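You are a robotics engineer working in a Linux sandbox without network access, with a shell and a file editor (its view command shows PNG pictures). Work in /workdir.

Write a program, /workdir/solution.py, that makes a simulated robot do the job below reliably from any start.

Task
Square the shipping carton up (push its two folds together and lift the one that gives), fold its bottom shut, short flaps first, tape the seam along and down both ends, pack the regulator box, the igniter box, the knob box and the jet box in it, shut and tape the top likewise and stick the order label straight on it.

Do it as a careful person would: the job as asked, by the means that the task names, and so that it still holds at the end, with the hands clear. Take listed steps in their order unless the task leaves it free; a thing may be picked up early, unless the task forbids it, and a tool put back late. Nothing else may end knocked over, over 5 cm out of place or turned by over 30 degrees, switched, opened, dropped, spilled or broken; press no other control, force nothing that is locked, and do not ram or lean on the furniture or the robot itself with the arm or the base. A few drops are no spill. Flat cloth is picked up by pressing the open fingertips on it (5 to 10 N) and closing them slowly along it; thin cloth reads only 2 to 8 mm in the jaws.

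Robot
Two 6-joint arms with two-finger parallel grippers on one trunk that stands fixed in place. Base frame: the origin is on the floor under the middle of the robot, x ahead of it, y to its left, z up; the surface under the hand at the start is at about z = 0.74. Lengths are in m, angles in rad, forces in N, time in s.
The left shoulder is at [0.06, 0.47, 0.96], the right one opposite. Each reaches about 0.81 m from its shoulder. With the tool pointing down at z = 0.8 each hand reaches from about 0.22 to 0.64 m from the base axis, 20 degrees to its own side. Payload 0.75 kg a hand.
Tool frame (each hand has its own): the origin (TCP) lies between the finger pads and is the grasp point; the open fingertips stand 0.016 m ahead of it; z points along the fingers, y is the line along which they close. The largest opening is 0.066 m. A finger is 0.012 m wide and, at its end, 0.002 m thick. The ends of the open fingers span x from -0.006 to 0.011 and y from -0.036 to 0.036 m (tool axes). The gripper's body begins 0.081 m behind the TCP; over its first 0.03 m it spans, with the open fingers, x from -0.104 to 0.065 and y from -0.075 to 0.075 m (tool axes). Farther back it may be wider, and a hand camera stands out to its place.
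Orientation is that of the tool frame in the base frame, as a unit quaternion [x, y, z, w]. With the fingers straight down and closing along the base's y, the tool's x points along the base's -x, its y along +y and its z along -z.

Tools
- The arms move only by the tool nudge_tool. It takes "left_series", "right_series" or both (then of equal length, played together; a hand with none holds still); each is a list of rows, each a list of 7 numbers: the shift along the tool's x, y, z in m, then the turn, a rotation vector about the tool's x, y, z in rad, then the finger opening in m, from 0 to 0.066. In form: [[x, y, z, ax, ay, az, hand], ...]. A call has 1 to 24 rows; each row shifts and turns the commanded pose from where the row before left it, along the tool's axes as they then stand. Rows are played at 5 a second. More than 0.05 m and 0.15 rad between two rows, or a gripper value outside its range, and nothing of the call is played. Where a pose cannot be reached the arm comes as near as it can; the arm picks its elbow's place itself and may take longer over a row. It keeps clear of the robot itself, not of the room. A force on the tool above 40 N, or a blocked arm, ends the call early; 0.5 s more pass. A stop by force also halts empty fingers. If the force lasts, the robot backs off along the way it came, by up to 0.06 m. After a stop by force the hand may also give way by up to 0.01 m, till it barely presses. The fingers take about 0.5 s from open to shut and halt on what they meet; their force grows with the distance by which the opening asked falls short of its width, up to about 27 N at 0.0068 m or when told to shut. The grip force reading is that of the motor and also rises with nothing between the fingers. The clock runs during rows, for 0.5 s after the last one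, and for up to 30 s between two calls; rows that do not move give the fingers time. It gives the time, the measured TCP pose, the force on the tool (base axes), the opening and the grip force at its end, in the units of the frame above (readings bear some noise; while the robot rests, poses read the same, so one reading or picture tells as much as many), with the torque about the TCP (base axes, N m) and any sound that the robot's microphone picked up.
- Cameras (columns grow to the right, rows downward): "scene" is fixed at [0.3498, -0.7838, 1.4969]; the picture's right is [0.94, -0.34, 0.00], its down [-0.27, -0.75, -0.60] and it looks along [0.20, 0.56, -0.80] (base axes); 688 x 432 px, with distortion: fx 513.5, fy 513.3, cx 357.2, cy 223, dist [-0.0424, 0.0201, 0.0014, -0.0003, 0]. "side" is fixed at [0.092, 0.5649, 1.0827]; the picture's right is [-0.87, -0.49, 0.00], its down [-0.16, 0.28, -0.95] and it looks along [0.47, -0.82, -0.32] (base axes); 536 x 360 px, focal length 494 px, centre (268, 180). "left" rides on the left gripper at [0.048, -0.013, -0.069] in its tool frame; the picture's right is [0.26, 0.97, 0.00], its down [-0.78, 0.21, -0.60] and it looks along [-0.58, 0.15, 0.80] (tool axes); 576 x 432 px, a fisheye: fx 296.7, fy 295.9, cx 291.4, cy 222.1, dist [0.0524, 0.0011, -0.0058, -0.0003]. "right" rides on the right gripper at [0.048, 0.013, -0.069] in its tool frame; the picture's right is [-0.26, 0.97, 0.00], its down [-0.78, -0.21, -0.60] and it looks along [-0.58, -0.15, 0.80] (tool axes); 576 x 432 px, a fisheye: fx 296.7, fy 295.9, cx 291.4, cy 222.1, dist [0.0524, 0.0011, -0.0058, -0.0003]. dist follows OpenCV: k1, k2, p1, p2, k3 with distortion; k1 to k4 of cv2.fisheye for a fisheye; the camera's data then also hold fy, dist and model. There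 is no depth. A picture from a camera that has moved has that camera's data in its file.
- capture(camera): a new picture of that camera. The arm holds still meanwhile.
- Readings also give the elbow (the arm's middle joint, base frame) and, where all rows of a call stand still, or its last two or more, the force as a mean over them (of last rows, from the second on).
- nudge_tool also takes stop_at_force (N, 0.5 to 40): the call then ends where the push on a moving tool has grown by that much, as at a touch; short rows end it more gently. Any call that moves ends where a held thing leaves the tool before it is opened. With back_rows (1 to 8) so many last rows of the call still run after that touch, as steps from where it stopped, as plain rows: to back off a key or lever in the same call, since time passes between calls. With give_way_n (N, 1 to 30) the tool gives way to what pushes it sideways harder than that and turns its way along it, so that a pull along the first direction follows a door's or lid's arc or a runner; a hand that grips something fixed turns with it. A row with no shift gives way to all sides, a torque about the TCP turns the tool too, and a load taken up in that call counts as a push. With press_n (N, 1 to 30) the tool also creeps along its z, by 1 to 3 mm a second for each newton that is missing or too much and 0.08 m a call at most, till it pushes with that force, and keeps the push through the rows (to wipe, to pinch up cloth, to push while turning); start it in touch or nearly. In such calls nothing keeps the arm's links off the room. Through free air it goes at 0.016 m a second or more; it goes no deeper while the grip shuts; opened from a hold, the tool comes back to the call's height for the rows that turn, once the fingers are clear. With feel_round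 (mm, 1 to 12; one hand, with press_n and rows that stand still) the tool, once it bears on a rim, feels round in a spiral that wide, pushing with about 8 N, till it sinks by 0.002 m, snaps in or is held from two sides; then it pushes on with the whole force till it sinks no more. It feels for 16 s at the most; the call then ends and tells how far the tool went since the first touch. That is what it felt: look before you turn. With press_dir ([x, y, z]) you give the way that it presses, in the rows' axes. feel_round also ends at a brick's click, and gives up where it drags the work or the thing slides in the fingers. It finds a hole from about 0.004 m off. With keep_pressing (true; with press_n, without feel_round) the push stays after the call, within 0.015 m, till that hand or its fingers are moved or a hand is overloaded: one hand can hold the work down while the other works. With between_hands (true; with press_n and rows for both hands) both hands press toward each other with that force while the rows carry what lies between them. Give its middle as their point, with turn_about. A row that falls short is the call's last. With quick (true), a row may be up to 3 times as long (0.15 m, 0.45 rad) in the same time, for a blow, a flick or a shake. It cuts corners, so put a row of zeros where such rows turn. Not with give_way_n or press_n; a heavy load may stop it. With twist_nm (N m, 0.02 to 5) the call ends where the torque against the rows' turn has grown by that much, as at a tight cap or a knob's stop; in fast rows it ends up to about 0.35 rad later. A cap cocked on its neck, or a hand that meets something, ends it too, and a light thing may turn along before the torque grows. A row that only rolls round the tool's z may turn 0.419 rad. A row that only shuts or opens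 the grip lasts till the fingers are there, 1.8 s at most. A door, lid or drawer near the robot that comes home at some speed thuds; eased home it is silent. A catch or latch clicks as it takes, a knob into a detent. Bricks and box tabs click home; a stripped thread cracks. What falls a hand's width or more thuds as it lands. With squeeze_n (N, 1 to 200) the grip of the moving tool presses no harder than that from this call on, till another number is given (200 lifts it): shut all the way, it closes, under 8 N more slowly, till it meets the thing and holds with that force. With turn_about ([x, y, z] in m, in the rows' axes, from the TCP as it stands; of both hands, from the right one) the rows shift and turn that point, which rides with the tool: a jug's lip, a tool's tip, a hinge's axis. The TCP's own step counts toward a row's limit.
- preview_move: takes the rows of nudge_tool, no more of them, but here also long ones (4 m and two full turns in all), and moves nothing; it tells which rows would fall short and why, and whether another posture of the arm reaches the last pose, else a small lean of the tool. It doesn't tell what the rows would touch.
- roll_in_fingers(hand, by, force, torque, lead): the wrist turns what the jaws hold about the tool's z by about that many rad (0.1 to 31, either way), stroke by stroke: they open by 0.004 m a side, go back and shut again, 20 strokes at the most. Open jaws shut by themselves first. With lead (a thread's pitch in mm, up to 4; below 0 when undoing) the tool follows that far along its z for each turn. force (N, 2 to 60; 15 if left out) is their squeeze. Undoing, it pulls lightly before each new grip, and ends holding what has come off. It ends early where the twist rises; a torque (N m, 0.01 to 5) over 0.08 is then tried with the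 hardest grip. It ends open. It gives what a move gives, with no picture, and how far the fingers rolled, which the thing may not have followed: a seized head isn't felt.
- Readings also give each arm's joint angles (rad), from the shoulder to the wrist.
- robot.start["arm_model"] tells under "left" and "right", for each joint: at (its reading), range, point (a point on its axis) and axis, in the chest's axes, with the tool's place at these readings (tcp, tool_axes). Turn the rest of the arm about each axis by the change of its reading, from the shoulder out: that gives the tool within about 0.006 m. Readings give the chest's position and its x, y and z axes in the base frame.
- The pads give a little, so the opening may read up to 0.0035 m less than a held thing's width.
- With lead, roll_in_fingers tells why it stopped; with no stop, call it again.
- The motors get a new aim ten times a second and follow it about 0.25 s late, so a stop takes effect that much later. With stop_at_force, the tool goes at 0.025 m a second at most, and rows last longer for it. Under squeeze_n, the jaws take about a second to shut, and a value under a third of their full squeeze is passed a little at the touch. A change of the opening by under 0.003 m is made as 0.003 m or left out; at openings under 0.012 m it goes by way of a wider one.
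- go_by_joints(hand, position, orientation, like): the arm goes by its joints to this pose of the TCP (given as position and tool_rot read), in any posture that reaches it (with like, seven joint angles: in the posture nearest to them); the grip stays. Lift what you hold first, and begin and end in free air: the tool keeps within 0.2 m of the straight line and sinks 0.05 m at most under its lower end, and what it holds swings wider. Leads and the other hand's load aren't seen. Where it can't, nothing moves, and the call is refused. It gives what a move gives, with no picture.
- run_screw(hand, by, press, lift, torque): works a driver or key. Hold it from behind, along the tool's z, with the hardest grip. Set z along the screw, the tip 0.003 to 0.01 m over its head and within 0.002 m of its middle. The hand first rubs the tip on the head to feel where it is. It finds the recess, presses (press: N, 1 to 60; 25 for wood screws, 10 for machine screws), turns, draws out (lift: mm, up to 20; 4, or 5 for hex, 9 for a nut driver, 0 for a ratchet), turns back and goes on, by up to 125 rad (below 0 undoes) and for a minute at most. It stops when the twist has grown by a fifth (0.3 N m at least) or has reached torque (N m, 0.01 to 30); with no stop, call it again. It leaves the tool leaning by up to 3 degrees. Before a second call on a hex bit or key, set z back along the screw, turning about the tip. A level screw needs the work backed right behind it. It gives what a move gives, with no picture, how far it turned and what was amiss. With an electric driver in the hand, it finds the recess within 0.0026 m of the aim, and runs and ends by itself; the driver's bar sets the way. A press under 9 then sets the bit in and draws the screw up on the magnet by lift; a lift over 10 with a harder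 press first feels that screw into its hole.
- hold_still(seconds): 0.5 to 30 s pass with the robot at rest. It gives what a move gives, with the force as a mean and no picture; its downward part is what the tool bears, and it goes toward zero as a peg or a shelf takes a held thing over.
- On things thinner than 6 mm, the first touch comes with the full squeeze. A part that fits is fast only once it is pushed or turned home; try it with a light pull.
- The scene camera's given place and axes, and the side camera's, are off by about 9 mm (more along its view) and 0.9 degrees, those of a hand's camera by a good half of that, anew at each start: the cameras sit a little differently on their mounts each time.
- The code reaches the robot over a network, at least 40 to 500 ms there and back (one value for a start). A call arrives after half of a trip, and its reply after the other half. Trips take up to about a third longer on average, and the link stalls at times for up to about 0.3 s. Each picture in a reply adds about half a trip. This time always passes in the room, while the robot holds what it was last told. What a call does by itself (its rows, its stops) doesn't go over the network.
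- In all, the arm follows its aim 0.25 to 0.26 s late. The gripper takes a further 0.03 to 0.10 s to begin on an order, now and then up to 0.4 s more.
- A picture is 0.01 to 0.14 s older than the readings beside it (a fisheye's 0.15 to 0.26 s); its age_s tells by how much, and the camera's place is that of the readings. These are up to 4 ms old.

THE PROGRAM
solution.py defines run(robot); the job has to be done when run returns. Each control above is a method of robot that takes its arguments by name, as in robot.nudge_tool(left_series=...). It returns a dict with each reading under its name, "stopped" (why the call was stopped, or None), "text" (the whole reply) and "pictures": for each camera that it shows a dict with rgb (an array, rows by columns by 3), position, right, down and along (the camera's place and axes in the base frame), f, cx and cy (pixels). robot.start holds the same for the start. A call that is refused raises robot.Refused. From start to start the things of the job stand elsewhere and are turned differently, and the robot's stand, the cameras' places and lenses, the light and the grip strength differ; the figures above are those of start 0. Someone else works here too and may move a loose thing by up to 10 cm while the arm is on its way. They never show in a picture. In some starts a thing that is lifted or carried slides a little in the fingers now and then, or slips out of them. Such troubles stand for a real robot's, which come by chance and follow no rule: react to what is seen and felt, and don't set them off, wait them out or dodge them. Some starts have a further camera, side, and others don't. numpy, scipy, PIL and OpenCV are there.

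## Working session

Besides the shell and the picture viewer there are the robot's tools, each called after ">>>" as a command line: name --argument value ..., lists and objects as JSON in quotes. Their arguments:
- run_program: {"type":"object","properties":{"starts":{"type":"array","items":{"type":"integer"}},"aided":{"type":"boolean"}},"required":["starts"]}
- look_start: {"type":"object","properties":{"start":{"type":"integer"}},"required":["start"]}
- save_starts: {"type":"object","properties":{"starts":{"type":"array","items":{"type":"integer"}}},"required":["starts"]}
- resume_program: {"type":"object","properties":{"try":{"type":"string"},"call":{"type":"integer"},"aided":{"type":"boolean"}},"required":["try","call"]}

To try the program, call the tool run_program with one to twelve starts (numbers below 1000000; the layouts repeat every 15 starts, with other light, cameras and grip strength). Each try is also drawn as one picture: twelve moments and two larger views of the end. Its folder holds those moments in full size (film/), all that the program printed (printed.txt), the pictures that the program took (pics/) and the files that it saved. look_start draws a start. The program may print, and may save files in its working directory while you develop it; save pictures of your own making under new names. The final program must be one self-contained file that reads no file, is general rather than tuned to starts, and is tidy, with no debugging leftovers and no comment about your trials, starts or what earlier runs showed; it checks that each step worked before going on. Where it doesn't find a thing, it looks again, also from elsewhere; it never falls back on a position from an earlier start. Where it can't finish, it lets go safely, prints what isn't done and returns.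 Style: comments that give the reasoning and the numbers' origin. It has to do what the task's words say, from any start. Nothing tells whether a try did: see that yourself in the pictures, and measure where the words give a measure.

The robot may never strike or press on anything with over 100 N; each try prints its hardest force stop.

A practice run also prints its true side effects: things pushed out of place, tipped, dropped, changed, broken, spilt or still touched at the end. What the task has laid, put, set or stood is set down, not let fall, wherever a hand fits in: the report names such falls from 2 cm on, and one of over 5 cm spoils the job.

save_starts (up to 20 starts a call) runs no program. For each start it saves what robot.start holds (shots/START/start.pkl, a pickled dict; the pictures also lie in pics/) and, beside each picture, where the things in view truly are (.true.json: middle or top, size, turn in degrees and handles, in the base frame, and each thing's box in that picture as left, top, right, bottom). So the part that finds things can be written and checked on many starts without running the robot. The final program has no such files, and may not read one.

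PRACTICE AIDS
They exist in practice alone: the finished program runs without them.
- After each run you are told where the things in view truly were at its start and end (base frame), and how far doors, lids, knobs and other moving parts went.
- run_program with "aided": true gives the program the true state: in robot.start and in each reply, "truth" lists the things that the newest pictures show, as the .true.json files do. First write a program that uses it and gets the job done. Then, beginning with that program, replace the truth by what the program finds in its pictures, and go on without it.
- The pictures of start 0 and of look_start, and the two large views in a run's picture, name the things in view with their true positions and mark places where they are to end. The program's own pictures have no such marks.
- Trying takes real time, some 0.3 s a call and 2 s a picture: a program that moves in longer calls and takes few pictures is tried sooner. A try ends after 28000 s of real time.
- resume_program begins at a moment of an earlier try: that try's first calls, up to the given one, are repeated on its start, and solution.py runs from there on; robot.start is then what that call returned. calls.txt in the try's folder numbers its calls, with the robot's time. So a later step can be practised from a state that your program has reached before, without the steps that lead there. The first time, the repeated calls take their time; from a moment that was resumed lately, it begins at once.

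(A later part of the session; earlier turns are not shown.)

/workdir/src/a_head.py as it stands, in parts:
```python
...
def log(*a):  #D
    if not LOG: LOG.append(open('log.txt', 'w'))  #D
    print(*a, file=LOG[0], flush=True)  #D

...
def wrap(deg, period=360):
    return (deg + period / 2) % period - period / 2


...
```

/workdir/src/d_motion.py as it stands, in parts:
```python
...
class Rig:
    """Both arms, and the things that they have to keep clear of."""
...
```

View /tmp/m.png

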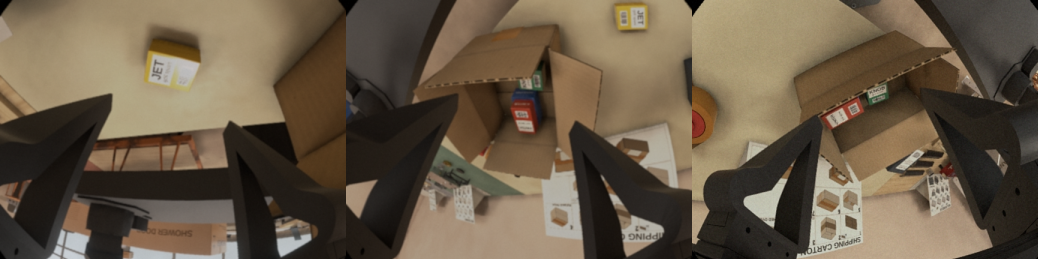

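```bash
cd /workdir; dev/lg . 170 | awk '/STEP 11/,/STEP 13/' | grep -v 'shot\|travel' | head -70; cat src/c_models.py
```

```text
STEP 11 pack the igniter box
arrangement 0 0 0
819 r [0.364 -0.502 1.203] miss [-1 -4 2] [1 0 0] F [0 0 -4] g 65.5
823 l [0.445 0.376 0.843] miss [-1 -2 -5] [-1 0 0] F [7 1 -3] g 65.5
 locate igniter box [0.67 40] [0.477 0.328 300.219] moved [0.959 -0.596 0.038]
826 l [0.467 0.344 0.793] miss [0 0 0] [0 0 0] F [-6 1 2] g 65.5
828 l [0.472 0.336 0.763] miss [0 0 0] [0 0 0] F [-4 0 4] g 65.5
jaws [('l', 44.3)]
833 l [0.446 0.379 0.847] miss [-2 1 0] [0 0 0] F [7 0 -4] g 44.3
838 l [0.417 -0.054 0.975] miss [0 2 -3] [1 -1 0] F [-5 10 -4] g 44.3
838 l [0.419 -0.056 0.98] miss [2 0 2] [0 0 0] F [2 -3 -2] g 44.3
840 l [0.413 -0.056 0.977] miss [-3 -1 -1] [0 0 0] F [7 -11 0] g 44.3
843 l [0.436 -0.072 0.841] miss [3 -1 3] [0 0 0] F [-6 9 1] g 44.3
844 l [0.437 -0.073 0.843] miss [2 -3 5] [-1 0 0] F [6 -10 -3] g 44.3
847 l [0.438 -0.071 0.812] miss [3 -1 6] [-1 -1 0] F [1 0 4] g 44.3
 >> igniter box [0.445, 0.033, 0.792] -40.0 90 bbf=90 btf=-24 fbf=90 ftf=-25 lbf=90 rbf=90 rw=88 ([0.447, -0.077, 0.801], -130.0, 1)
jaws [('l', 60.1)]
852 l [0.415 -0.055 0.979] miss [-2 0 1] [0 0 0] F [-1 0 -4] g 60.1
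854 l [0.326 0.145 1.023] miss [1 -1 -3] [0 0 0] F [5 -6 -1] g 66.1
859 r [0.329 -0.217 1.019] miss [3 -2 -7] [-1 0 0] F [1 -1 3] g 65.5
 locate carton [0.71 221] [0.39 -0.034 140.163 92.771 -25.129 1.187 -23.215 1.738] moved [-0.428 0.188 0.075]
 scores [132]
 >> truth [0.445, 0.033, 0.792] -40.0 90 bbf=90 btf=-24 ftf=-25 lbf=90 lw=88 rw=88
864 l [0.353 0.028 0.994] miss [-1 1 2] [0 0 0] F [-8 10 -3] g 66.1
packed igniter box 0.53
SAVED 11 096_start1 call 384
STEP 12 pack the knob box
arrangement 0 0 0
868 r [0.363 -0.499 1.201] miss [-2 -1 -1] [1 0 0] F [1 0 -4] g 65.5
872 l [0.438 0.175 0.868] miss [1 -3 -2] [0 0 0] F [7 -4 -2] g 66.1
 locate knob box [0.81 44] [0.461 0.165 -29.934] moved [0.809 -0.006 -0.707]
875 l [0.458 0.173 0.813] miss [4 3 7] [0 -1 0] F [-5 7 8] g 66.1
876 l [0.453 0.168 0.806] miss [0 -2 0] [0 0 0] F [-4 7 7] g 66.1
878 l [0.457 0.168 0.77] miss [-1 1 -3] [1 0 0] F [0 2 6] g 66.1
jaws [('l', 50.6)]
883 l [0.435 0.176 0.867] miss [-4 -2 -3] [0 1 0] F [5 -4 -2] g 50.6
887 l [0.384 -0.025 0.988] miss [4 1 0] [0 -1 0] F [-7 11 -4] g 50.6
888 l [0.378 -0.025 0.986] miss [-3 0 -3] [0 1 0] F [6 -9 0] g 50.6
889 l [0.379 -0.027 0.99] miss [-1 -1 1] [-1 0 0] F [7 -12 3] g 50.6
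893 l [0.376 -0.023 0.814] miss [0 -1 4] [0 0 0] F [2 -3 3] g 50.6
894 l [0.375 -0.022 0.81] miss [-1 0 -1] [0 0 0] F [-3 3 3] g 50.6
896 l [0.377 -0.023 0.785] miss [1 -1 6] [0 0 0] F [-2 2 8] g 50.6
 >> knob box [0.437, 0.005, 0.792] -35.0 90 bbf=90 fbf=90 ftf=-64 lbf=90 lw=88 rbf=90 rw=88 ([0.383, -0.026, 0.774], 141.0, 1)
jaws [('l', 65.3)]
902 l [0.379 -0.026 0.986] miss [-1 0 -2] [0 0 0] F [-7 12 -4] g 65.5
905 l [0.327 0.144 1.024] miss [2 -2 -2] [0 0 0] F [5 -5 1] g 65.5
909 r [0.328 -0.218 1.023] miss [2 -3 -3] [-1 0 0] F [2 0 4] g 65.5
 locate carton [0.67 221] [0.39 -0.061 143.123 92.986 -19.798 -0.344 -23.58 -0.862] moved [-0.421 -26.597 2.96]
 scores [111]
 >> truth [0.441, 0.008, 0.792] -37.0 90 bbf=90 btf=-24 ftf=-51 lbf=90 lw=88 rw=88
913 l [0.333 0.028 1.004] miss [-3 1 -1] [0 0 0] F [-6 9 -4] g 65.5
packed knob box 0.36
SAVED 12 096_start1 call 410
STEP 13 pack the jet box
# ------------------------------------------------------- the things' shapes
# Half sizes of the carton: 0.24 x 0.17 inside, of 3.5 mm card. The long flaps hinge
# one thickness further out than the short ones, so that they close over them.

HALF_LONG, HALF_SHORT, CARD, FLAP = 0.12, 0.085, 0.0035, 0.085
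HINGE_LONG, HINGE_SHORT = 0.0505, 0.047   # from the middle of the walls


def sleeve(angle, lower, upper):
    """Faces of the carton's tube, whose short walls stand at 'angle' to the long ones.

    x runs along the long walls and z along the tube; the origin is its middle. 'lower' and 'upper'
    give how far the flaps at each end are folded inward, for the walls at -y, +x, +y and -x."""
    w = heading(angle) * HALF_SHORT
    corners = [X * HALF_LONG * i + w * j for i, j in ((-1, -1), (1, -1), (1, 1), (-1, 1))]
    faces = []
    for k in range(4):
        a, b = corners[k], corners[(k + 1) % 4]
        along, hinge = unit(b - a), (HINGE_LONG, HINGE_SHORT)[k % 2]
        out = -left_of(along)
        for skin in (0, CARD):
            faces.append([p + out * skin + Z * hinge * s for p, s in ((a, -1), (b, -1), (b, 1), (a, 1))])
            for s, fold in ((-1, lower[k]), (1, upper[k])):
                root = out * skin * cos(fold) + Z * s * (hinge + skin * sin(fold))
                tip = root + (Z * s * cos(fold) - out * sin(fold)) * FLAP
                c, d = a + along * 0.002, b - along * 0.002
                faces.append([c + root, d + root, d + tip, c + tip])
    return np.array(faces)


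def lying(angle):
    """The tube on a long wall; the origin lies under the middle of that wall."""
    faces = sleeve(angle, [0] * 4, [0] * 4) + heading(angle) * HALF_SHORT + Y * CARD
    return faces[..., [0, 2, 1]]


def lying_tube(place, angle):
    return Thing("carton", "card", lying, [*place[:3], angle], detail=20)


def flat_carton(pose=(0, 0, -90)):
    """The carton as it comes: the folded tube gapes by 2 degrees. Its heading points to the right."""
    faces = lying(2)
    return Thing("carton", "card", lambda: faces, pose, detail=24)


class Carton(Thing):
    """The squared carton: upright on its shut bottom, or bottom up on the edges of its top flaps.
    After place and heading, its pose holds the walls' angle and the folds of the four upper flaps.

    t runs along the seam toward the robot's left, v across it, away from the robot."""

    def __init__(self, upright, place, course, angle=90, flaps=(0, 0, 0, 0)):
        self.upright = upright
        super().__init__("carton", "card", self.sides, [*place[:2], course, angle, *flaps],
                         TABLE + HINGE_LONG + (0.002 if upright else FLAP), detail=20)

    def sides(self, angle, *upper):
        return sleeve(angle, [90 * self.upright] * 4, upper)

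    @property
    def t(self):
        return heading(self.pose[2])

    @property
    def v(self):
        return -left_of(self.t)

    def at(self, along=0.0, across=0.0, up=0.0):
        """A point measured from the middle of the shut upper face."""
        return (self.centre + self.t * along - heading(self.pose[2] + self.pose[3]) * across
                + Z * (HINGE_LONG + 0.0025 + up))


BOXES = {"regulator box": ("blue", (0.090, 0.055, 0.038)), "igniter box": ("red", (0.085, 0.045, 0.030)),
         "knob box": ("green", (0.052, 0.052, 0.038)), "jet box": ("yellow", (0.050, 0.040, 0.026))}


class Box(Thing):
    """One of the boxes to pack. Its heading is that of its longer side; 'up' tells which of its measures is upright."""

    def __init__(self, name, up=2):
        colour, measures = BOXES[name]
        self.size = (*np.delete(measures, up), measures[up])
        self.symmetry = 90 if self.size[0] == self.size[1] else 180
        super().__init__(name, colour, self.sides, [0, 0, 0], swing=self.symmetry / 2)

    def sides(self):
        return cuboid(np.multiply(self.size, (-0.5, -0.5, 0)), np.multiply(self.size, (0.5, 0.5, 1)))


LABEL_HALF, LABEL_Z = np.array([0.057, 0.038]), 0.815


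def label_shape():
    return np.array([[[i * LABEL_HALF[0], j * LABEL_HALF[1], 0] for i, j in ((-1, -1), (1, -1), (1, 1), (-1, 1))]])


# The label lies on a black feeder and sticks out of its front by 24 mm.
FEEDER = cuboid((-0.033, -0.06, TABLE - LABEL_Z), (0.085, 0.06, 0))

# The tape gun lying on its side; x runs from the handle to the head. Only the red parts,
# the handle and the face of the roll's hub, are fitted.
GUN_HALF, HUB = 0.029, np.array([0.035, 0.011, 0.025])
ROLLER = np.array([0.1415, -0.0505, 0])   # the pressing roller, 12 mm in radius
GUN_RED = np.concatenate([cuboid((-0.152, -0.026, -0.015), (-0.028, -0.006, 0.014)),
                          [[HUB] + [HUB + heading(a + 22.5 * k) * 0.038 for k in range(3)] for a in range(0, 360, 45)]])
GUN_BULK = np.concatenate([cuboid((-0.019, -0.043, -GUN_HALF), (0.089, 0.065, GUN_HALF)),
                           cuboid((0.08, -0.063, -GUN_HALF), (0.154, -0.01, GUN_HALF))])

def board(x, y, course):
    """The instruction board, an A3 sheet that leans back by 30 degrees, from the middle of its foot."""
    foot, half, up = np.array([x, y, TABLE]), heading(course + 90) * 0.21, (heading(course) * sin(30) + Z * cos(30)) * 0.297
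    return np.array([foot - half, foot + half, foot + half + up, foot - half + up])


# The table top, and the board as near as the flat carton leaves room for; survey() finds its true place.
ROOM = np.array([[[0.2, -1, TABLE], [1, -1, TABLE], [1, 1, TABLE], [0.2, 1, TABLE]], board(0.64, -0.25, 0)])
```

```bash
cd /workdir; dev/lg . 170 | awk '/STEP 10/,/STEP 14/' | grep 'travel left\|STEP' | head -70; cat src/a_head.py | sed -n 1,169p
```

```text
STEP 10 pack the regulator box
travel left [0.2 0.2 2.1 0.5 1 1.1] [0 0 0] 0.025
travel left [1 0.8 0.6 -0.1 1.3 -2.8] [0 -0.2 0] 0.012
travel left [0.7 0 1.7 0.4 1.1 -0.4] [0 0 0] 0.053
travel left [0.9 0.7 0.8 0.1 1.7 0] [0 0 0] 0.037
STEP 11 pack the igniter box
travel left [0 0.2 2.2 1 0.6 -1.8] [0 -0.1 0] 0.013
travel left [1 0.6 1 -0.2 0.9 0.5] [0 -0.4 0.3] 0.002
travel left [0.7 0 1.7 0.4 1.1 -0.4] [0 0 0] 0.041
travel left [0.9 0.7 0.8 0.1 1.7 0] [0 0 0] 0.037
STEP 12 pack the knob box
travel left [0.7 0.4 1.7 0 0.8 0.2] [-0.3 0 0] 0.003
travel left [1 0.7 0.7 -0.1 1.4 0.4] [-0.3 -0.1 0] 0.0
travel left [0.7 0 1.7 0.4 1.1 -0.4] [0 0 0] 0.054
travel left [1 0.5 1 0.1 1.5 0] [0 0 0] 0.038
STEP 13 pack the jet box
travel left [0.6 0.8 1.1 0.1 1.6 -3] [0 -0.2 0] 0.001
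travel left [-0.1 -0.5 1.7 0 1.3 0] [0 0 0] 0.081
travel left [0.8 0.1 1.6 0.4 1.1 -0.3] [0 0 0] 0.055
travel left [1 0.5 1 0.1 1.5 0] [0 0 0] 0.038
travel left [0.6 0.3 1.5 0.1 1.6 -0.1] [0 0 0] 0.03
travel left [0.6 0.8 1.1 0.1 1.6 -3] [0 0 0] 0.005
travel left [-0.1 -0.5 1.7 0 1.3 0] [0 0 0] 0.088
travel left [0.8 0.1 1.6 0.4 1.1 -0.3] [0 0 0] 0.056
travel left [1 0.5 1 0.1 1.5 0] [0 0 0] 0.038
travel left [0.6 0.2 1.5 0.1 1.6 -0.1] [0 0 0] 0.033
travel left [0.6 0.8 1.1 0.1 1.6 -3] [0 0 0] 0.004
travel left [-0.1 -0.5 1.7 0 1.3 0] [0 0 0] 0.083
travel left [0.8 0.1 1.6 0.4 1.1 -0.3] [0 0 0] 0.056
travel left [1 0.5 1 0.1 1.5 0] [0 0 0] 0.038
travel left [0.6 0.2 1.5 0.1 1.6 -0.1] [0 0 0] 0.032
travel left [0.7 0.2 2.1 -0.1 0.5 0.3] [0 0 0] 0.028
travel left [1.1 0.8 0.7 -0.1 1.4 0.5] [-0.3 -0.2 0] 0.02
travel left [0.8 0.1 1.6 0.4 1.1 -0.3] [0 0 0] 0.049
travel left [1 0.5 1 0.1 1.5 0] [0 0 0] 0.038
STEP 14 place it for taping again
"""Erect a shipping carton, tape its bottom, pack four boxes, tape its top and label it.

Lengths are in m. Angles are in degrees wherever a helper such as heading() or
turn() takes them; joint angles and rotation vectors are in rad.
"""
import copy
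import re
from contextlib import suppress
from functools import partial
from itertools import product

import cv2
import numpy as np
from scipy.spatial.transform import Rotation
import pickle, glob, time, os, sys  #D
np.set_printoptions(precision=3, suppress=True, linewidth=200)  #D
LOG = []  #D
def log(*a):  #D
    if not LOG: LOG.append(open('log.txt', 'w'))  #D
    print(*a, file=LOG[0], flush=True)  #D

X, Y, Z = np.eye(3)
TABLE = 0.74


class Trouble(Exception):
    """A step cannot be done or did not work."""


# ---------------------------------------------------------------- geometry

def unit(v):
    return np.asarray(v, float) / np.linalg.norm(v)


def cos(deg):
    return np.cos(np.radians(deg))


def sin(deg):
    return np.sin(np.radians(deg))


def heading(deg):
    return np.array([cos(deg), sin(deg), 0.0])


def bearing(v):
    return np.degrees(np.arctan2(v[1], v[0]))


def wrap(deg, period=360):
    return (deg + period / 2) % period - period / 2


def level(p, z=0.0):
    return np.array([p[0], p[1], z])


def left_of(v):
    return np.array([-v[1], v[0], 0.0])


def rot(w):
    return cv2.Rodrigues(np.asarray(w, float))[0]


def turn(axis, deg):
    return rot(axis * np.radians(deg))


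def rotvec(R):
    return Rotation.from_matrix(R).as_rotvec()


def frame(along, closing, bulge=np.zeros(3)):
    """Tool axes with the fingers pointing 'along' and shutting along 'closing'.
    With 'bulge', the hand's bulky side (the depth camera, on its -x) is turned that way."""
    z = unit(along)
    y = unit(closing - z * (closing @ z))
    if np.cross(y, z) @ bulge > 0:
        y = -y
    return np.column_stack([np.cross(y, z), y, z])


def tipped(point, R, gap=0.0, side=np.zeros(3)):
    """Tool pose that puts the fingertips (16 mm ahead of the TCP) at a point.
    With open jaws and a 'side', it is the tip of the finger on that side."""
    return point - R @ [0, np.sign(R[:, 1] @ side) * gap / 2, 0.016], R


def offset(pose, shift=0.0, back=0.0):
    """A pose shifted, and drawn back along the fingers."""
    return pose[0] + shift - pose[1][:, 2] * back, pose[1]


def between(a, b, step=0.02, twist=0.09, count=None):
    """Evenly spaced poses after pose a, up to pose b."""
    w = rotvec(a[1].T @ b[1])
    count = count or int(max(1, np.ceil(np.linalg.norm(b[0] - a[0]) / step), np.ceil(np.linalg.norm(w) / twist)))
    return [(a[0] + (b[0] - a[0]) * s, a[1] @ rot(w * s)) for s in np.arange(1, count + 1) / count]


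def through(poses, step=0.02, twist=0.09):
    return [poses[0]] + [p for a, b in zip(poses, poses[1:]) for p in between(a, b, step, twist)]


def cuboid(low, high):
    """The six faces of a box, as corners (6, 4, 3)."""
    corners = np.array([[(low, high)[i >> k & 1][k] for k in range(3)] for i in range(8)], float)
    return corners[[[0, 1, 3, 2], [4, 5, 7, 6], [0, 1, 5, 4], [2, 3, 7, 6], [0, 2, 6, 4], [1, 3, 7, 5]]]


# -------------------------------------------------------------- kinematics
# Link lengths, the upper arm's bend and the joint ranges are those of
# robot.start["arm_model"]. The third of the seven joint readings never moves
# and is left out; the left arm mirrors the right one.

UPPER, FORE, HAND, BEND = 0.3058, 0.3000, 0.1997, 0.196
SHOULDER = {"left": np.array([0.06, 0.47, 0.96]), "right": np.array([0.06, -0.47, 0.96])}
MIRROR = {"left": np.array([-1, 1, 1, -1, 1, -1.0]), "right": np.ones(6)}
RANGE = np.array([[-3.054, 3.054], [-1.815, 1.222], [0.035, 3.106], [-3.054, 3.054], [-1.833, 2.199], [-3.054, 3.054]])
FLANGE = np.column_stack([-Z, Y, X])


def links(side, q):
    """Elbow, wrist, TCP and tool axes at joint angles q."""
    q = q * MIRROR[side]
    R = rot(Z * q[0])
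    elbow = SHOULDER[side] + R @ rot(Y * (q[1] + BEND))[:, 2] * UPPER
    R = R @ rot(Y * (q[1] + q[2] - np.pi / 2))
    wrist = elbow + R[:, 0] * FORE
    R = R @ rot(X * q[3]) @ rot(Y * q[4]) @ rot(X * q[5])
    return elbow, wrist, wrist + R[:, 0] * HAND, R @ FLANGE


def forward(side, q):
    return links(side, q)[2:]


def inverse(side, pose):
    """The elbow-up postures that reach a pose: none, or one for each way the wrist can bend."""
    w = pose[0] - pose[1][:, 2] * HAND - SHOULDER[side]
    d = np.linalg.norm(w)
    if not 0.1 < d < UPPER + FORE - 0.001:
        return []
    q1 = np.arctan2(w[1], w[0])
    q2 = np.arccos(w[2] / d) - np.arccos((UPPER**2 + d * d - FORE**2) / (2 * UPPER * d)) - BEND
    q3 = np.pi + BEND - np.arccos((UPPER**2 + FORE**2 - d * d) / (2 * UPPER * FORE))
    M = (rot(Z * q1) @ rot(Y * (q2 + q3 - np.pi / 2))).T @ pose[1] @ FLANGE.T
    found = [np.array([q1, q2, q3, np.arctan2(s * M[1, 0], -s * M[2, 0]), s * np.arccos(np.clip(M[0, 0], -1, 1)),
                       np.arctan2(s * M[0, 1], s * M[0, 2])]) * MIRROR[side] for s in (1, -1)]
    return [q for q in found if np.all((q > RANGE[:, 0]) & (q < RANGE[:, 1]))]


def nearest(side, pose, q):
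    return min(inverse(side, pose), key=lambda k: np.abs(k - q).sum(), default=None)


def advance(side, q, pose, splits=4):
    """The posture in which the hand arrives at a pose by the straight way from posture q; None if it would have to jump."""
    end = nearest(side, pose, q)
    if end is None or np.abs(end - q).max() < 0.5:
        return end
    if splits:
        q = advance(side, q, between(forward(side, q), pose, count=2)[0], splits - 1)
        return None if q is None else advance(side, q, pose, splits - 1)
    return None
```

```bash
cd /workdir; cat > dev/tr.py <<'E'
_debug = Rig.debug  #D
def debug2(s, r):  #D
    old = dict(s.truth); _debug(s, r); out = []  #D
    for k, v in s.now.items():  #D
        o = old.get(k)  #D
        if not o: continue  #D
        if "now" in v:  #D
            if abs(v["now"] - o["now"]) > 6: out.append(f"{''.join(w[0] for w in k.split())} {o['now']:.0f}>{v['now']:.0f}")  #D
        elif "centre" in v and "inside" not in k and (np.linalg.norm(np.subtract(v["centre"], o["centre"])) > 0.004): out.append(f"{k} {(np.subtract(v['centre'], o['centre']) * 1000).round()} {wrap(v['yaw'] - o['yaw']):.0f}")  #D
    if out: log("      ~", round(s.clock), "; ".join(out))  #D
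Rig.debug = debug2  #D
E
dev/cfg "('096',11)" 12 dev/tr.py
```

```text
(no output)
```

>>> resume_program --try "096_start1" --call 384 --aided true

```text
start 1: the program ran to its end; ended at 922 s after 29 calls; force stops 0; side effects: none; picture: runs/097_start1/film.png
truly, at the start (base frame, m): shipping carton middle [0.404, -0.049, 0.742], turned -91.0 degrees; regulator box middle [0.357, 0.283, 0.759], turned -21.0 degrees; shipping carton inside top [0.36, -0.048, 0.828], turned -91.0 degrees; igniter box middle [0.485, 0.325, 0.755], turned 178.0 degrees; knob box middle [0.428, 0.171, 0.759], turned 69.0 degrees; jet box middle [0.328, 0.143, 0.753], turned 31.0 degrees; order label middle [0.567, 0.304, 0.815], turned -99.0 degrees; shipping carton left bottom flap middle [0.315, -0.011, 0.749], turned to 0.0 degrees (shut 90.0, open 0.0); shipping carton front bottom flap middle [0.311, -0.046, 0.742], turned to 0.0 degrees (shut 90.0, open 0.0); shipping carton left wall middle [0.405, -0.013, 0.749], turned to 2.0 degrees (shut 90.0, open 0.0); shipping carton back bottom flap middle [0.307, -0.216, 0.752], turned to 0.0 degrees (shut 90.0, open 0.0); shipping carton left top flap middle [0.495, -0.016, 0.749], turned to 0.0 degrees (shut 90.0, open 0.0); shipping carton back wall middle [0.4, -0.218, 0.752], turned to 178.0 degrees (shut 90.0, open 0.0); shipping carton front top flap middle [0.498, -0.051, 0.742], turned to 0.0 degrees (shut 90.0, open 0.0); shipping carton right bottom flap middle [0.31, -0.251, 0.745], turned to -0.0 degrees (shut 90.0, open 0.0); shipping carton right wall middle [0.4, -0.254, 0.745], turned to 2.0 degrees (shut 90.0, open 0.0)
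truly, at the end (base frame, m): shipping carton middle [0.442, 0.008, 0.792], turned -37.0 degrees; regulator box middle [0.446, -0.102, 0.766], turned 54.0 degrees; shipping carton inside top [0.389, -0.061, 0.748], turned -37.0 degrees; igniter box middle [0.448, -0.101, 0.8], turned -127.0 degrees; knob box middle [0.384, -0.024, 0.765], turned 138.0 degrees; jet box middle [0.401, 0.195, 0.753], turned -29.0 degrees; order label middle [0.567, 0.304, 0.815], turned -99.0 degrees; rack post middle [0.489, 0.543, 0.806], turned -90.0 degrees
truly, parts that move: shipping carton left bottom flap turns from 90 (shut) to 0 (open) degrees: 0 at the start, 0 to 98 on the way, 89.7 at the end; shipping carton front bottom flap turns from 90 (shut) to 0 (open) degrees: 0 at the start, -1.4 to 90.3 on the way, 90 at the end; shipping carton left wall turns from 90 (shut) to 0 (open) degrees: 2 at the start, 2 to 87.7 on the way, 87.7 at the end; shipping carton back bottom flap turns from 90 (shut) to 0 (open) degrees: 0 at the start, 0 to 90.4 on the way, 90 at the end; shipping carton left top flap turns from 90 (shut) to 0 (open) degrees: 0 at the start, -3.8 to 0 on the way, -1.5 at the end; shipping carton back wall turns from 90 (shut) to 0 (open) degrees: 178 at the start, 92.3 to 178 on the way, 92.3 at the end; shipping carton front top flap turns from 90 (shut) to 0 (open) degrees: 0 at the start, -93.9 to 0.9 on the way, -50.6 at the end; shipping carton right bottom flap turns from 90 (shut) to 0 (open) degrees: -0 at the start, -0 to 98.3 on the way, 89.7 at the end
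```

```bash
cd /workdir; dev/lg . 170 | grep -v 'shot' | head -50
```

```text
STEP 12 pack the knob box
arrangement 0 0 0
travel right [-0.1 -0.5 1.7 0 1.3 0] [0 0 0] 0.059
869 r [0.363 -0.499 1.201] miss [-2 -1 0] [1 0 0] F [1 -1 -4] g 65.5
travel left [0.7 0.4 1.7 0 0.8 0.2] [-0.3 0 0] 0.003
872 l [0.438 0.176 0.868] miss [1 -2 -2] [0 0 0] F [7 -5 -2] g 66.1
 locate knob box [0.82 45] [0.461 0.165 -30.046] moved [0.933 0.188 -0.819]
 ~ 875 carton [-3 -29 0] 4; regulator box [5 -29 0] 4; igniter box [4 -29 0] 4; ftf -25>-65
875 l [0.458 0.173 0.813] miss [4 3 7] [0 -1 0] F [-5 6 7] g 66.1
 ~ 876 carton [-2 -6 0] 2; regulator box [2 -6 0] 2; igniter box [2 -5 0] 2
876 l [0.452 0.168 0.806] miss [-1 -2 0] [0 0 0] F [-5 7 7] g 66.1
 ~ 879 ftf -70>-94
879 l [0.457 0.167 0.771] miss [-1 -1 -3] [0 0 -1] F [1 0 5] g 66.1
jaws [('l', 50.6)]
 ~ 883 knob box [-21 10 97] 0; ftf -94>-51
883 l [0.436 0.177 0.868] miss [-3 -1 -3] [1 0 0] F [5 -4 -3] g 50.6
travel left [1 0.7 0.7 -0.1 1.4 0.4] [-0.3 -0.1 0] 0.001
 ~ 887 knob box [-53 -202 121] -10
887 l [0.383 -0.025 0.988] miss [3 1 0] [0 0 0] F [-7 12 -5] g 50.6
 ~ 888 knob box [-4 -2 -2] 0
888 l [0.379 -0.026 0.986] miss [-2 -1 -2] [0 0 0] F [7 -10 1] g 50.6
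 ~ 889 knob box [0 2 4] 0
889 l [0.379 -0.024 0.99] miss [0 1 2] [0 0 0] F [-7 12 -6] g 50.6
 ~ 893 knob box [-1 -2 -178] 0
893 l [0.377 -0.026 0.812] miss [1 -4 2] [0 0 0] F [2 -2 3] g 50.6
 ~ 894 igniter box [-2 4 0] 0; knob box [-2 4 -1] 0
894 l [0.375 -0.023 0.812] miss [-1 0 2] [0 0 0] F [6 -11 -2] g 50.6
 ~ 896 knob box [2 -1 -28] 0; ftf -50>-67
896 l [0.378 -0.022 0.783] miss [1 0 5] [0 0 0] F [-4 2 9] g 50.6
 >> knob box [0.438, 0.004, 0.792] -35.0 90 bbf=90 btf=-23 fbf=90 ftf=-67 lbf=90 lw=88 rbf=90 rw=88 ([0.382, -0.026, 0.772], 141.0, 1)
 ~ 898 carton [4 4 0] -2; knob box [2 1 -7] -2
jaws [('l', 65.2)]
 ~ 902 ftf -63>-51
902 l [0.38 -0.024 0.985] miss [0 1 -3] [0 0 0] F [-7 12 -4] g 65.5
travel left [0.7 0 1.7 0.4 1.1 -0.4] [0 0 0] 0.054
905 l [0.326 0.145 1.024] miss [1 -1 -2] [0 0 0] F [5 -6 1] g 65.5
travel right [0.5 -0.1 1.9 0.5 1.2 -0.6] [0 0 0] 0.065
910 r [0.327 -0.217 1.023] miss [1 -2 -3] [-1 0 0] F [1 0 2] g 65.5
 locate carton [0.65 212] [0.39 -0.061 142.644 92.843 -20.11 -0.478 -23.025 -3.787] moved [0.066 -26.976 2.481]
 scores [99]
 >> truth [0.442, 0.008, 0.792] -37.0 90 bbf=90 btf=-23 ftf=-51 lbf=90 lw=88 rbf=90 rw=88
travel left [1 0.5 1 0.1 1.5 -0.1] [0 0 0] 0.038
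914 l [0.336 0.028 1.005] miss [-1 1 0] [0 0 0] F [-6 8 -4] g 65.5
packed knob box 0.35
SAVED 12 097_start1 call 410
travel left [-0.1 -0.5 1.7 0 1.3 0] [0 0 0] 0.038
919 l [0.369 0.506 1.195] miss [1 3 -4] [-1 0 0] F [4 0 5] g 65.5
travel right [-0.1 -0.5 1.7 0 1.3 0] [0 0 0] 0.055
922 r [0.363 -0.5 1.199] miss [-2 -1 -2] [1 0 0] F [1 0 -4] g 65.5
```

```bash
cd /workdir; cat src/f_erect.py src/j_label.py
```

```text
# ------------------------------------------------------ erecting the carton
# The joints give by about 1 mm for each newton, so a hand presses by aiming beyond what it touches.

PIVOT = np.array([0.405, -0.12, 0])   # where the carton is stood up and turned: clear of the feeder
COURSE = 142                          # the seam's heading at which both arms reach all round


def stop_pose(place, lean, tilt, gap):
    """The left hand as a stop behind the left fold. Its lower fingertip stands on the table,
    the upper one keeps the fold from riding up. 'lean' brings the wrist toward the robot."""
    u = heading(place[2])
    R = frame((left_of(u) * sin(lean) - Z * cos(lean)) * cos(tilt) + u * sin(tilt), -u)
    return tipped(level(place, TABLE - 0.003) - u * (HALF_LONG + 0.004) - left_of(u) * 0.02, R, gap + 0.002, -u)


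def lifter_pose(place, angle, squeeze):
    """The right fingertips against the right fold, which swings up about the end of the lower wall.
    Past the top they move down that wall, or they would slide over the fold."""
    u, drop = heading(place[2]), np.interp(angle, (70, 108), (0, 0.045))
    fold = level(place, TABLE - 0.004) + u * HALF_LONG + (u * cos(angle) + Z * sin(angle)) * 2 * HALF_SHORT
    return tipped(fold - u * squeeze - left_of(u) * 0.02 - Z * drop, frame(-Z * cos(5) - u * sin(5), -u))


def opened(place):
    """The tube after squaring at a place. The stop has shoved its lower wall out by 3 cm."""
    return lying_tube(place + heading(place[2]) * 0.03, 90)


def raising_ways(tube):
    """Ways to take the lying tube by its upper near flap and swing it onto its far end, as options for choose()."""
    u, angle = tube.axes[:, 0], tube.pose[3]
    v, w, origin = left_of(u), u * cos(angle) + Z * sin(angle), tube.centre + Z * 0.002
    middle, grip = origin + w * 0.084, origin + w * 0.168 - v * 0.118
    corners = np.array([origin + v * 0.136, origin - v * 0.136, origin + v * 0.136 + w * 0.168]) - middle
    for pitch, yaw in product((22, 32), (25, 35, 15, 45, 55)):
        R, poses = frame(v * cos(yaw) - u * sin(yaw), Z, u), []
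        for tip in range(0, 91, 10):
            M = turn(-u, tip)
            centre = level(middle + (PIVOT - middle) * tip / 90, TABLE - (corners @ M[2]).min() + 0.03 * sin(2 * tip))
            poses.append((centre + M @ (grip - middle) + Z * 0.002 * cos(2 * tip), turn(-u, max(pitch, tip)) @ R))
        poses = [offset(poses[0], Z * 0.08, 0.05), offset(poses[0], back=0.05)] + poses
        # With its wrist much nearer to the shoulder, the arm would meet itself.
        if np.linalg.norm(offset(poses[1], back=HAND)[0] - SHOULDER["right"]) > 0.15:
            yield pitch / 50 + abs(yaw - 25) / 100, poses, poses


def squaring_lean(rig, place):
    """The left hand's lean for squaring the carton at a place, or None if the hands cannot work there."""
    others = np.concatenate([rig.fixed[1:], rig.things["label"].solid(), rig.things["tape gun"].solid()])
    rim = np.pad(flat_carton(place).rim()[..., ::4, :].reshape(-1, 3), ((0, 0), (0, 1)))
    lift = [lifter_pose(place, 2, -0.015)] + [lifter_pose(place, a, 0) for a in (30, 60, 90, 108)]
    for lean in (0, -12, 12):
        stop = [stop_pose(place, lean, 30, OPEN), stop_pose(place, lean, 52, 0)]
        balls = np.vstack([hand_balls(stop[0], OPEN), hand_balls(stop[1], 0), hand_balls(lift[0], 0), rim])
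        if (place[0] > rig.front + 0.06 and clearance(balls, others) > 0.008
                and rig.left.reaches(through([offset(stop[0], Z * 0.06)] + stop, 0.05, 0.15)) and rig.right.postures(lift)
                and all(any(rig.right.postures(through(way, 0.03, 0.15)) for _, way, _ in raising_ways(opened(place + miss)))
                        for miss in heading(place[2]) * [[0], [0.016], [-0.016]])):
            return lean
    return None


def squaring_place(rig):
    """Where the carton lies, if it can be squared there; else the nearest place that leaves room for a miss."""
    now = rig.things["carton"].pose
    places = np.array(list(product(np.arange(0.37, 0.5, 0.015), np.arange(-0.25, 0, 0.015), (now[2], -72, -78, -84, -90))))
    misses = np.vstack([np.zeros(3), np.diag([0.012, 0.012, 3]), -np.diag([0.012, 0.012, 3])])
    if squaring_lean(rig, now) is not None:
        return now
    for place in sorted(places, key=lambda p: np.linalg.norm((p - now) * [1, 1, 0.003])):
        if all(squaring_lean(rig, place + miss) is not None for miss in misses):
            return place
    raise Trouble("there is no room to square the carton")


def sliding_ways(place, goal, spot):
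    """Ways to press the open fingertips on a spot of the flat carton and take it to a goal."""
    M = turn(Z, goal[2] - place[2])
    point, target = (level(pose, TABLE) + turn(Z, pose[2]) @ spot for pose in (place, goal))
    target += (target - point) * 0.005 / max(np.linalg.norm(target - point), 0.005)   # Friction holds the hand back.
    for lean, course in product((0, 15, 30, 45), range(0, 360, 30)):
        start = tipped(point, frame(heading(course) * sin(lean) - Z * cos(lean), heading(course + 90)))
        end = tipped(target, M @ start[1])
        poses = [offset(start, Z * 0.05), start, end, offset(end, Z * 0.05)]
        yield lean / 30, poses, poses


def slide(rig, carton, goal):
    """Slide the flat carton toward a goal. Turning it takes both hands, so where the left one
    cannot yet reach, the right one only brings it nearer."""
    place, (left, right) = carton.pose, rig.arms
    ways = {arm: [way for way in sliding_ways(place, goal, spot) if arm.reaches(through(way[1], 0.05))]
            for arm, spot in ((left, (-0.075, -0.085, -0.004)), (right, (0.2, 0, 0.002)))}
    if not all(ways.values()):
        nearer = level(goal) + (heading(goal[2]) - heading(place[2])) * HALF_SHORT + Y * 0.025
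        goal = np.append(nearer[:2], place[2])
        ways = {right: sliding_ways(place, goal, (HALF_SHORT, 0, -0.002))}
    ways = {arm: rig.approach(arm, options, OPEN) for arm, options in ways.items()}
    for leg, step in ((1, 0.008), (2, 0.005), (3, 0.008)):
        rig.go({arm: way[leg] for arm, way in ways.items()}, step, touching=ways)
    carton.pose = goal.copy()


def square_up(rig):
    """Push the folds together and lift the right one, which gives, well past the square: card springs back."""
    left, right = rig.arms
    carton = rig.things["carton"]
    for _ in range(4):
        sight(rig, right, carton)
        lean = squaring_lean(rig, carton.pose)
        log("squaring at", carton.pose, lean)  #D
        if lean is not None:
            break
        slide(rig, carton, squaring_place(rig))
    else:
        raise Trouble("the carton cannot be slid within reach")
    place, u = carton.pose, carton.axes[:, 0]
    starts = {left: offset(stop_pose(place, lean, 30, OPEN), -u * 0.016), right: lifter_pose(place, 2, -0.015)}
    for arm, gap in ((left, OPEN), (right, 0)):
        rig.approach(arm, [(0, [offset(starts[arm], Z * 0.06), starts[arm]], None)], gap)
    rig.go({arm: offset(pose, Z * 0.014) for arm, pose in starts.items()}, exact=True)
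    rig.go(starts, 0.004, touching=rig.arms)
    rig.go({left: stop_pose(place, lean, 30, OPEN), right: lifter_pose(place, 2, 0)}, 0.004, touching=rig.arms)
    rig.go({right: lifter_pose(place, 2, 0.026)}, 0.004, touching=[right])
    # The arc starts from where the fold has really come to. The fingers lift it by friction,
    # with 22 N at first; once it has begun to give, a light push does.
    slack = u * ((right.pose[0] - lifter_pose(place, 2, 0)[0]) @ u)
    log("slack", slack @ u)  #D

    def swing(angles, squeeze):
        rig.follow({right: [offset(lifter_pose(place, a, squeeze(a)), slack) for a in angles]}, [right])
        rig.state(angles[-1])  #D

    for push in (0.035, 0.05, 0.06):
        swing(range(3, 25), lambda a: np.interp(a, (3, 5, 12, 24), (0.026, push, push, 0.012)))
        # If the carton has risen whole, still folded, it holds the hand 7 mm farther off the arc.
        log("lag", round((right.pose[0] - right.aim[0]) @ u * 1000, 1))  #D
        if (right.pose[0] - right.aim[0]) @ u < 0.016:
            break
        swing(range(24, 1, -2), lambda a: 0.016)
    else:
        raise Trouble("the fold does not give")
    for gap, tilt in zip(np.linspace(0.055, 0, 6), np.linspace(33, 52, 6)):   # The stop makes way for the rising wall.
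        left.grip = gap
        rig.go({left: stop_pose(place, lean, tilt, gap)}, 0.003, touching=[left])
    swing(range(26, 109, 2), lambda a: 0.008)
    # The folds set the more, the longer they are held. The fingertips then leave steeply, or they would drag the carton along.
    rig.call("hold_still", seconds=12)
    rig.shift({right: u * 0.07 + Z * 0.06}, step=0.004, touching=[right])
    rig.state("back")  #D
    rig.shift({right: u * 0.05 + Z * 0.05, left: Z * 0.1 - u * 0.08})
    rig.things["carton"] = opened(place)


def squared(rig):
    """Whether the tube stays open far enough for a hand to take its upper flap."""
    place = rig.things["carton"].pose
    carton, _ = examine(rig, *[lying_tube(place, angle) for angle in (90, 74, 58, 42, 3)])
    if carton.pose[3] < 20:
        rig.things["carton"] = flat_carton(carton.pose[:3])
    return carton.pose[3] >= 20


def stand_up(rig):
    """Stand the tube on its far end. Its bottom flaps, which lay toward the robot, then point up."""
    arm, carton = rig.right, rig.things["carton"]
    poses = rig.approach(arm, raising_ways(carton), 0.05)
    rig.go({arm: poses[1]}, exact=True)
    rig.go({arm: poses[2]}, 0.01, exact=True)
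    rig.jaws({arm: 0.015})
    arm.grip, arm.held = 0, carton
    rig.follow({arm: through(poses[2:], 0.012, 0.05)}, [arm])
    rig.state()  #D
    rig.release(arm, 0.03)
    rig.go({arm: offset(arm.aim, back=0.07)})
    rig.things["carton"] = Carton(False, PIVOT, carton.pose[2] + 180)


def stands(rig):
    carton = rig.things["carton"]
    if isinstance(carton, Carton):
        guesses = [carton, carton.altered(3, 75), carton.altered(3, 60), lying_tube(carton.pose[:3] - [0, 0, 180], 90)]
    else:
        guesses = [carton, Carton(False, PIVOT, carton.pose[2] + 180)]
    return isinstance(examine(rig, *guesses)[0], Carton)


def taping_spot(rig):
    """The right shoulder bears the tape gun only up to 0.62 m out. From here both ends of the seam need 0.58."""
    return np.array([0.39, -0.085, 0])


def packing_spot(rig):
    """As far to the left as the feeder allows, for the sake of the left arm's reach."""
    for y in np.arange(-0.035, -0.1, -0.004):
        rim = Carton(False, (0.39, y), COURSE).rim().reshape(-1, 3)
        if clearance(np.pad(rim, ((0, 0), (0, 1))), rig.things["label"].solid()) > 0.012:
            break
    return np.array([0.39, y, 0])


def carry(rig, spot):
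    """Take the carton by its near long flap and bring it to a spot. If it has to be turned, it is lifted for that."""
    arm, carton, goal, options = rig.right, rig.things["carton"], spot(rig), []
    stages = [(goal, COURSE, 0.002), (goal, COURSE, -0.002)]
    if abs(wrap(COURSE - carton.pose[2])) > 20:
        stages[:1] = (carton.pose, carton.pose[2], 0.015), (PIVOT, COURSE, 0.015), (goal, COURSE, 0.015)
    rise = Z * cos(carton.pose[6]) + carton.v * sin(carton.pose[6])
    for lean, side in product((0, 15, 30, 45), (1, -1)):
        grip = (carton.at(0, -0.087, -0.002) + rise * 0.061,
                frame(carton.t * sin(lean) - rise * cos(lean), carton.v * side - rise * (rise @ carton.v) * side))
        poses = [offset(grip, Z * 0.02, 0.06), grip]
        for centre, course, up in stages:
            M = turn(Z, course - carton.pose[2])
            poses.append((level(centre, up) + M @ (grip[0] - level(carton.pose)), M @ grip[1]))
        options.append((lean / 100, poses, poses))
    poses = rig.approach(arm, options, 0.05)
    rig.go({arm: poses[1]}, 0.01, exact=True)
    rig.grasp(arm, carton, 0.001, 0.006)
    rig.follow({arm: through(poses[1:-1], 0.01, 0.06)})
    rig.go({arm: poses[-1]}, 0.005, touching=[arm])
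    rig.release(arm, 0.04)
    rig.go({arm: offset(arm.aim, Z * 0.02, 0.06)})
    carton.pose[:3] = *goal[:2], COURSE


def stands_at(rig, spot):
    carton = rig.things["carton"]
    carton, _ = examine(rig, carton, carton.altered(3, carton.pose[3] - 10))
    return np.linalg.norm(level(carton.pose) - spot(rig)) < 0.018 and abs(wrap(carton.pose[2] - COURSE)) < 6


def turn_over(rig):
    """Clamp two opposite upright edges in the open jaws and roll the carton over about that diagonal."""
    carton = rig.things["carton"]
    corner, inward = carton.t * 0.124 + carton.v * 0.089, -unit(carton.t + carton.v)
    start, middle, end = level(carton.pose, 0.835), np.array([0.41, -0.06, 0.965]), level(PIVOT, 0.832)
    swing = 138 - carton.pose[2]   # At this heading both wrists can roll a half turn.
    # Middle of the grip, swing, roll, the hands' pitch and how far they stand off; they press 11 mm beyond the edges.
    keys = [(start + Z * 0.1, 0, 0, 25, 0.06), (start, 0, 0, 25, 0.03), (start, 0, 0, 25, -0.011),
            (start + Z * 0.02, 0, 0, 25, -0.011), (middle, swing, 0, 0, -0.011), (middle, swing, 90, 0, -0.011),
            (middle, swing, 180, 0, -0.011), (end + Z * 0.04, swing, 180, -25, -0.011), (end, swing, 180, -25, -0.011),
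            (end, swing, 180, -25, 0.03), (end + Z * 0.09, swing, 180, -25, 0.07)]
    counts = 5, 8, 5, 10, 15, 15, 12, 8, 4, 4

    def pose(arm, centre, swing, roll, pitch, off):
        M, n = turn(Z, swing) @ turn(unit(corner), -roll), inward * arm.sign
        R = M @ frame(n * cos(pitch) - Z * sin(pitch), left_of(n), -Z)
        # A square edge sinks half the opening deep between the fingers.
        return tipped(centre + M @ (corner * arm.sign + n * (OPEN / 2 - off)), R)

    legs = {arm: [[pose(arm, *[x + (y - x) * s for x, y in zip(a, b)]) for s in np.linspace(0, 1, count + 1)]
                  for a, b, count in zip(keys, keys[1:], counts)] for arm in rig.arms}
    for arm in rig.arms:
        rig.approach(arm, [(0, sum(legs[arm], []), None)], OPEN)
    rig.go({arm: legs[arm][0][-1] for arm in rig.arms}, exact=True)
    for i in range(1, len(counts)):
        rig.follow({arm: legs[arm][i][1:] for arm in rig.arms}, rig.arms if i < 9 else ())
        rig.state(i)  #D
    rig.things["carton"] = Carton(True, end, bearing(turn(unit(corner), 180) @ carton.t) + swing)


def is_upright(rig):
    carton = rig.things["carton"]
    other = Carton(not carton.upright, carton.pose, carton.pose[2], 90, [90 * carton.upright] * 4)
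    return examine(rig, carton, other)[0].upright


# ---------------------------------------------------------------- the label

def label_pose(point, course, pitch, side):
    """The left fingertips at a point, one over the other, pointing along a heading and down by 'pitch'."""
    return tipped(point, frame(heading(course) * cos(pitch) - Z * sin(pitch), Z * side))


def stick_label(rig):
    """Pinch the end that sticks out of the feeder, and lay the label beside the seam, parallel to it."""
    carton, label, (left, right) = rig.things["carton"], rig.things["label"], rig.arms
    sight(rig, left, label)
    target, u = carton.at(0, 0.044), -carton.t

    def taking(slant, side):
        a = label.axes[:, 0]
        end = label_pose(label.centre - a * (LABEL_HALF[0] - 0.016) - Z * 0.002, label.pose[2] + slant, 15, side)
        return [offset(end, Z * 0.08, 0.06), offset(end, -Z * 0.007, 0.05), end, offset(end, Z * 0.03 - a * 0.03), offset(end, Z * 0.13 - a * 0.06)]

    def laying(slant, side):
        # The label droops by 30 degrees, so its far end lands first; the hand then draws it out flat.
        return [label_pose(target - u * back + Z * up, bearing(u) + slant, 22, side)
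                for up, back in ((0.11, 0.026), (0.05, 0.026), (0.025, 0.036), (0.008, 0.04))]

    def dab(along, across, up, axes=None):
        return tipped(target + u * along + carton.v * across + Z * up, pressing if axes is None else axes)

    options = []
    for slant, side in product((0, -15, 15, -30, -45, -60), (1, -1)):
        room = min(clearance(hand_balls(pose, 0.03)[:len(BODY)], rig.faces(label)) for pose in taking(slant, side))
        options.append((abs(slant) / 100 + 100 * max(0, 0.015 - room), taking(slant, side) + laying(slant, side), (slant, side)))
    rolls = {roll: frame(-Z + carton.v * 0.6 - u * 0.15, turn(Z, roll) @ u) for roll in (0, -30, 30, 180, 150, -150)}
    pressing = rig.approach(right, [(abs(sin(roll)), [dab(0.06, -0.05, 0.14, R), dab(0.04, 0.022, 0, R), dab(-0.05, 0.022, 0, R)], R)
                                    for roll, R in rolls.items()], 0)
    how = rig.approach(left, options, 0.03)
    log("label", how)  #D
    way = taking(*how)
    rig.go({left: way[1]}, exact=True)
    rig.go({left: way[2]}, 0.008, exact=True)
    rig.jaws({left: 0})
    rig.follow({left: through(way[2:], 0.006)})
    way = laying(*how)
    rig.go({left: way[0]}, exact=True)
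    rig.go({left: way[1]}, 0.01, exact=True)
    rig.follow({left: through(way[1:], 0.005)}, [left])
    rig.go({right: dab(0.04, 0, 0.03)}, exact=True)
    rig.go({right: dab(0.04, 0, -0.015)}, 0.005, [right])
    rig.jaws({left: 0.008})
    away = -heading(bearing(u) + how[0])
    rig.follow({left: through([left.aim] + [offset(left.aim, away * far + Z * up) for far, up in ((0.02, 0), (0.06, 0.01), (0.12, 0.08))], 0.005)})
    for along, across in product((0.04, 0, -0.042), (-0.022, 0.022)):
        rig.follow({right: through([right.aim, offset(right.aim, Z * 0.03), dab(along, across, 0.015), dab(along, across, -0.015)], 0.008)}, [right])
    rig.shift({right: Z * 0.1})
    rig.state()  #D


def labelled(rig):
    """Whether the label lies on the carton's top, within 5 degrees of straight. If it is still in the feeder, it is tried again."""
    carton, _ = examine(rig, rig.things["carton"])
    stuck = Thing("label", "paper", label_shape, [*carton.at(0, 0.044)[:2], carton.pose[2]], carton.at()[2])
    shot = rig.view(rig.left, stuck.centre + [-0.06, 0.06, 0.22], stuck.centre)
    if not locate([shot], stuck) or np.linalg.norm(stuck.centre - carton.at()) > 0.1:
        return False
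    askew = abs(wrap(stuck.pose[2] - carton.pose[2], 180))
    log("askew", askew)  #D
    if askew > 5:
        print(f"The label is {askew:.0f} degrees off straight; it cannot be lifted again.")
    return True
```

```bash
cd /workdir; cat dev/vt.py; cat dev/ar.py; cat dev/build; cat dev/ed.py
```

```text
"""offline helpers"""
import sys,json,os,glob
for f in sorted(glob.glob('/workdir/src/[a-y]_*.py')): exec(compile(open(f).read(),f,'exec'))
def log(*a):
    if VERB: print(*a)
VERB=False
def shot(arm,q,pic): arm.q=np.array(q); return Shot(arm,pic)
def draw(s,things,sc=0.48):
    im=np.clip(s.rgb[...,::-1],0,255).astype(np.uint8).copy()
    for t in things:
        i,px,nr=s.outline(t)
        if len(i)<8: continue
        off,cl=s.edges(t,px,nr,3)
        for a,g in zip(px,(cl>0.2)&(np.abs(off)<2)): cv2.circle(im,tuple(a.round().astype(int)),1,(0,255,0) if g else (255,0,255),-1)
    return cv2.resize(im,None,fx=sc,fy=sc,interpolation=cv2.INTER_AREA)
def sheet(ims,cols):
    ims=list(ims)
    while len(ims)%cols: ims.append(ims[0]*0)
    cv2.imwrite('/tmp/m.png',np.vstack([np.hstack(ims[i:i+cols]) for i in range(0,len(ims),cols)]))
def true_pose(T,t):
    k={'label':'order label','tape gun':'red tape gun'}.get(t.name,t.name); v=T[k]; yaw=v['yaw']+(90 if 'box' in k or 'label' in k else 0)
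    return np.array([*v['centre'][:2],yaw])
def err(T,t):
    e=t.pose[:3]-true_pose(T,t); e[2]=wrap(e[2],90 if t.name=='knob box' else 180); return (e*[1000,1000,1]).round(1)
class Replay:
    """gives a run's stored shots in turn"""
    def __init__(s,run):
        s.files=sorted(glob.glob(f'/workdir/runs/{run}/shot_*.pkl')); s.things={}; s.left,s.right=s.arms=Arm('left'),Arm('right'); s.T={}; s.shots=[]
    def rest(s,*a): pass
    def view(s,arm,*a):
        d=pickle.load(open(s.files.pop(0),'rb')); s.T.update(d['truth']); s.shots.append(shot(arm,d['q'],d['pic'])); return s.shots[-1]
def load(run,n):
    d=sorted(glob.glob('/workdir/runs/'+run+'*'))[0]; fs=sorted(glob.glob(d+'/shot_*.pkl'))
    D=pickle.load(open(fs[n] if n<0 else d+'/shot_%03d.pkl'%n,'rb')); a=Arm(D['side']); a.offset,a.mount_error,a.table_tone,a.q=D['offset'],D['mount'],D['tone'],D['q']
    return Shot(a,D['pic']),rebuild(D['things']),D['truth']
"""arrangement from a saved survey"""
exec(open('/workdir/dev/vt.py').read())
def rig_of(run,n=0):
    t,r,a=pickle.load(open(f'/workdir/runs/{run}/state_{n}.pkl','rb'))
    rig=Rig.__new__(Rig); rig.__dict__.update(r); rig.left,rig.right=rig.arms=Arm('left'),Arm('right')
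    for x,d in zip(rig.arms,a): x.__dict__.update(d)
    rig.things=rebuild(t); rig.packed={}; return rig
#!/bin/bash
# build [extra files]: development build with debug lines
cd /workdir; cat src/[a-y]_*.py "$@" > solution.py; python3 -m py_compile solution.py
def sub(f,a,b,n=1):
    f='/workdir/src/'+f; s=open(f).read(); assert s.count(a)>=1,(f,a); assert n==0 or s.count(a)==n,(f,a,s.count(a)); open(f,'w').write(s.replace(a,b))
def cut(f,a,b,new):
    """replace from the start of a to the start of b"""
    f='/workdir/src/'+f; s=open(f).read(); assert s.count(a)==1,(f,a,s.count(a)); i=s.index(a); j=s.index(b,i+1) if b else len(s); open(f,'w').write(s[:i]+new+s[j:])
```

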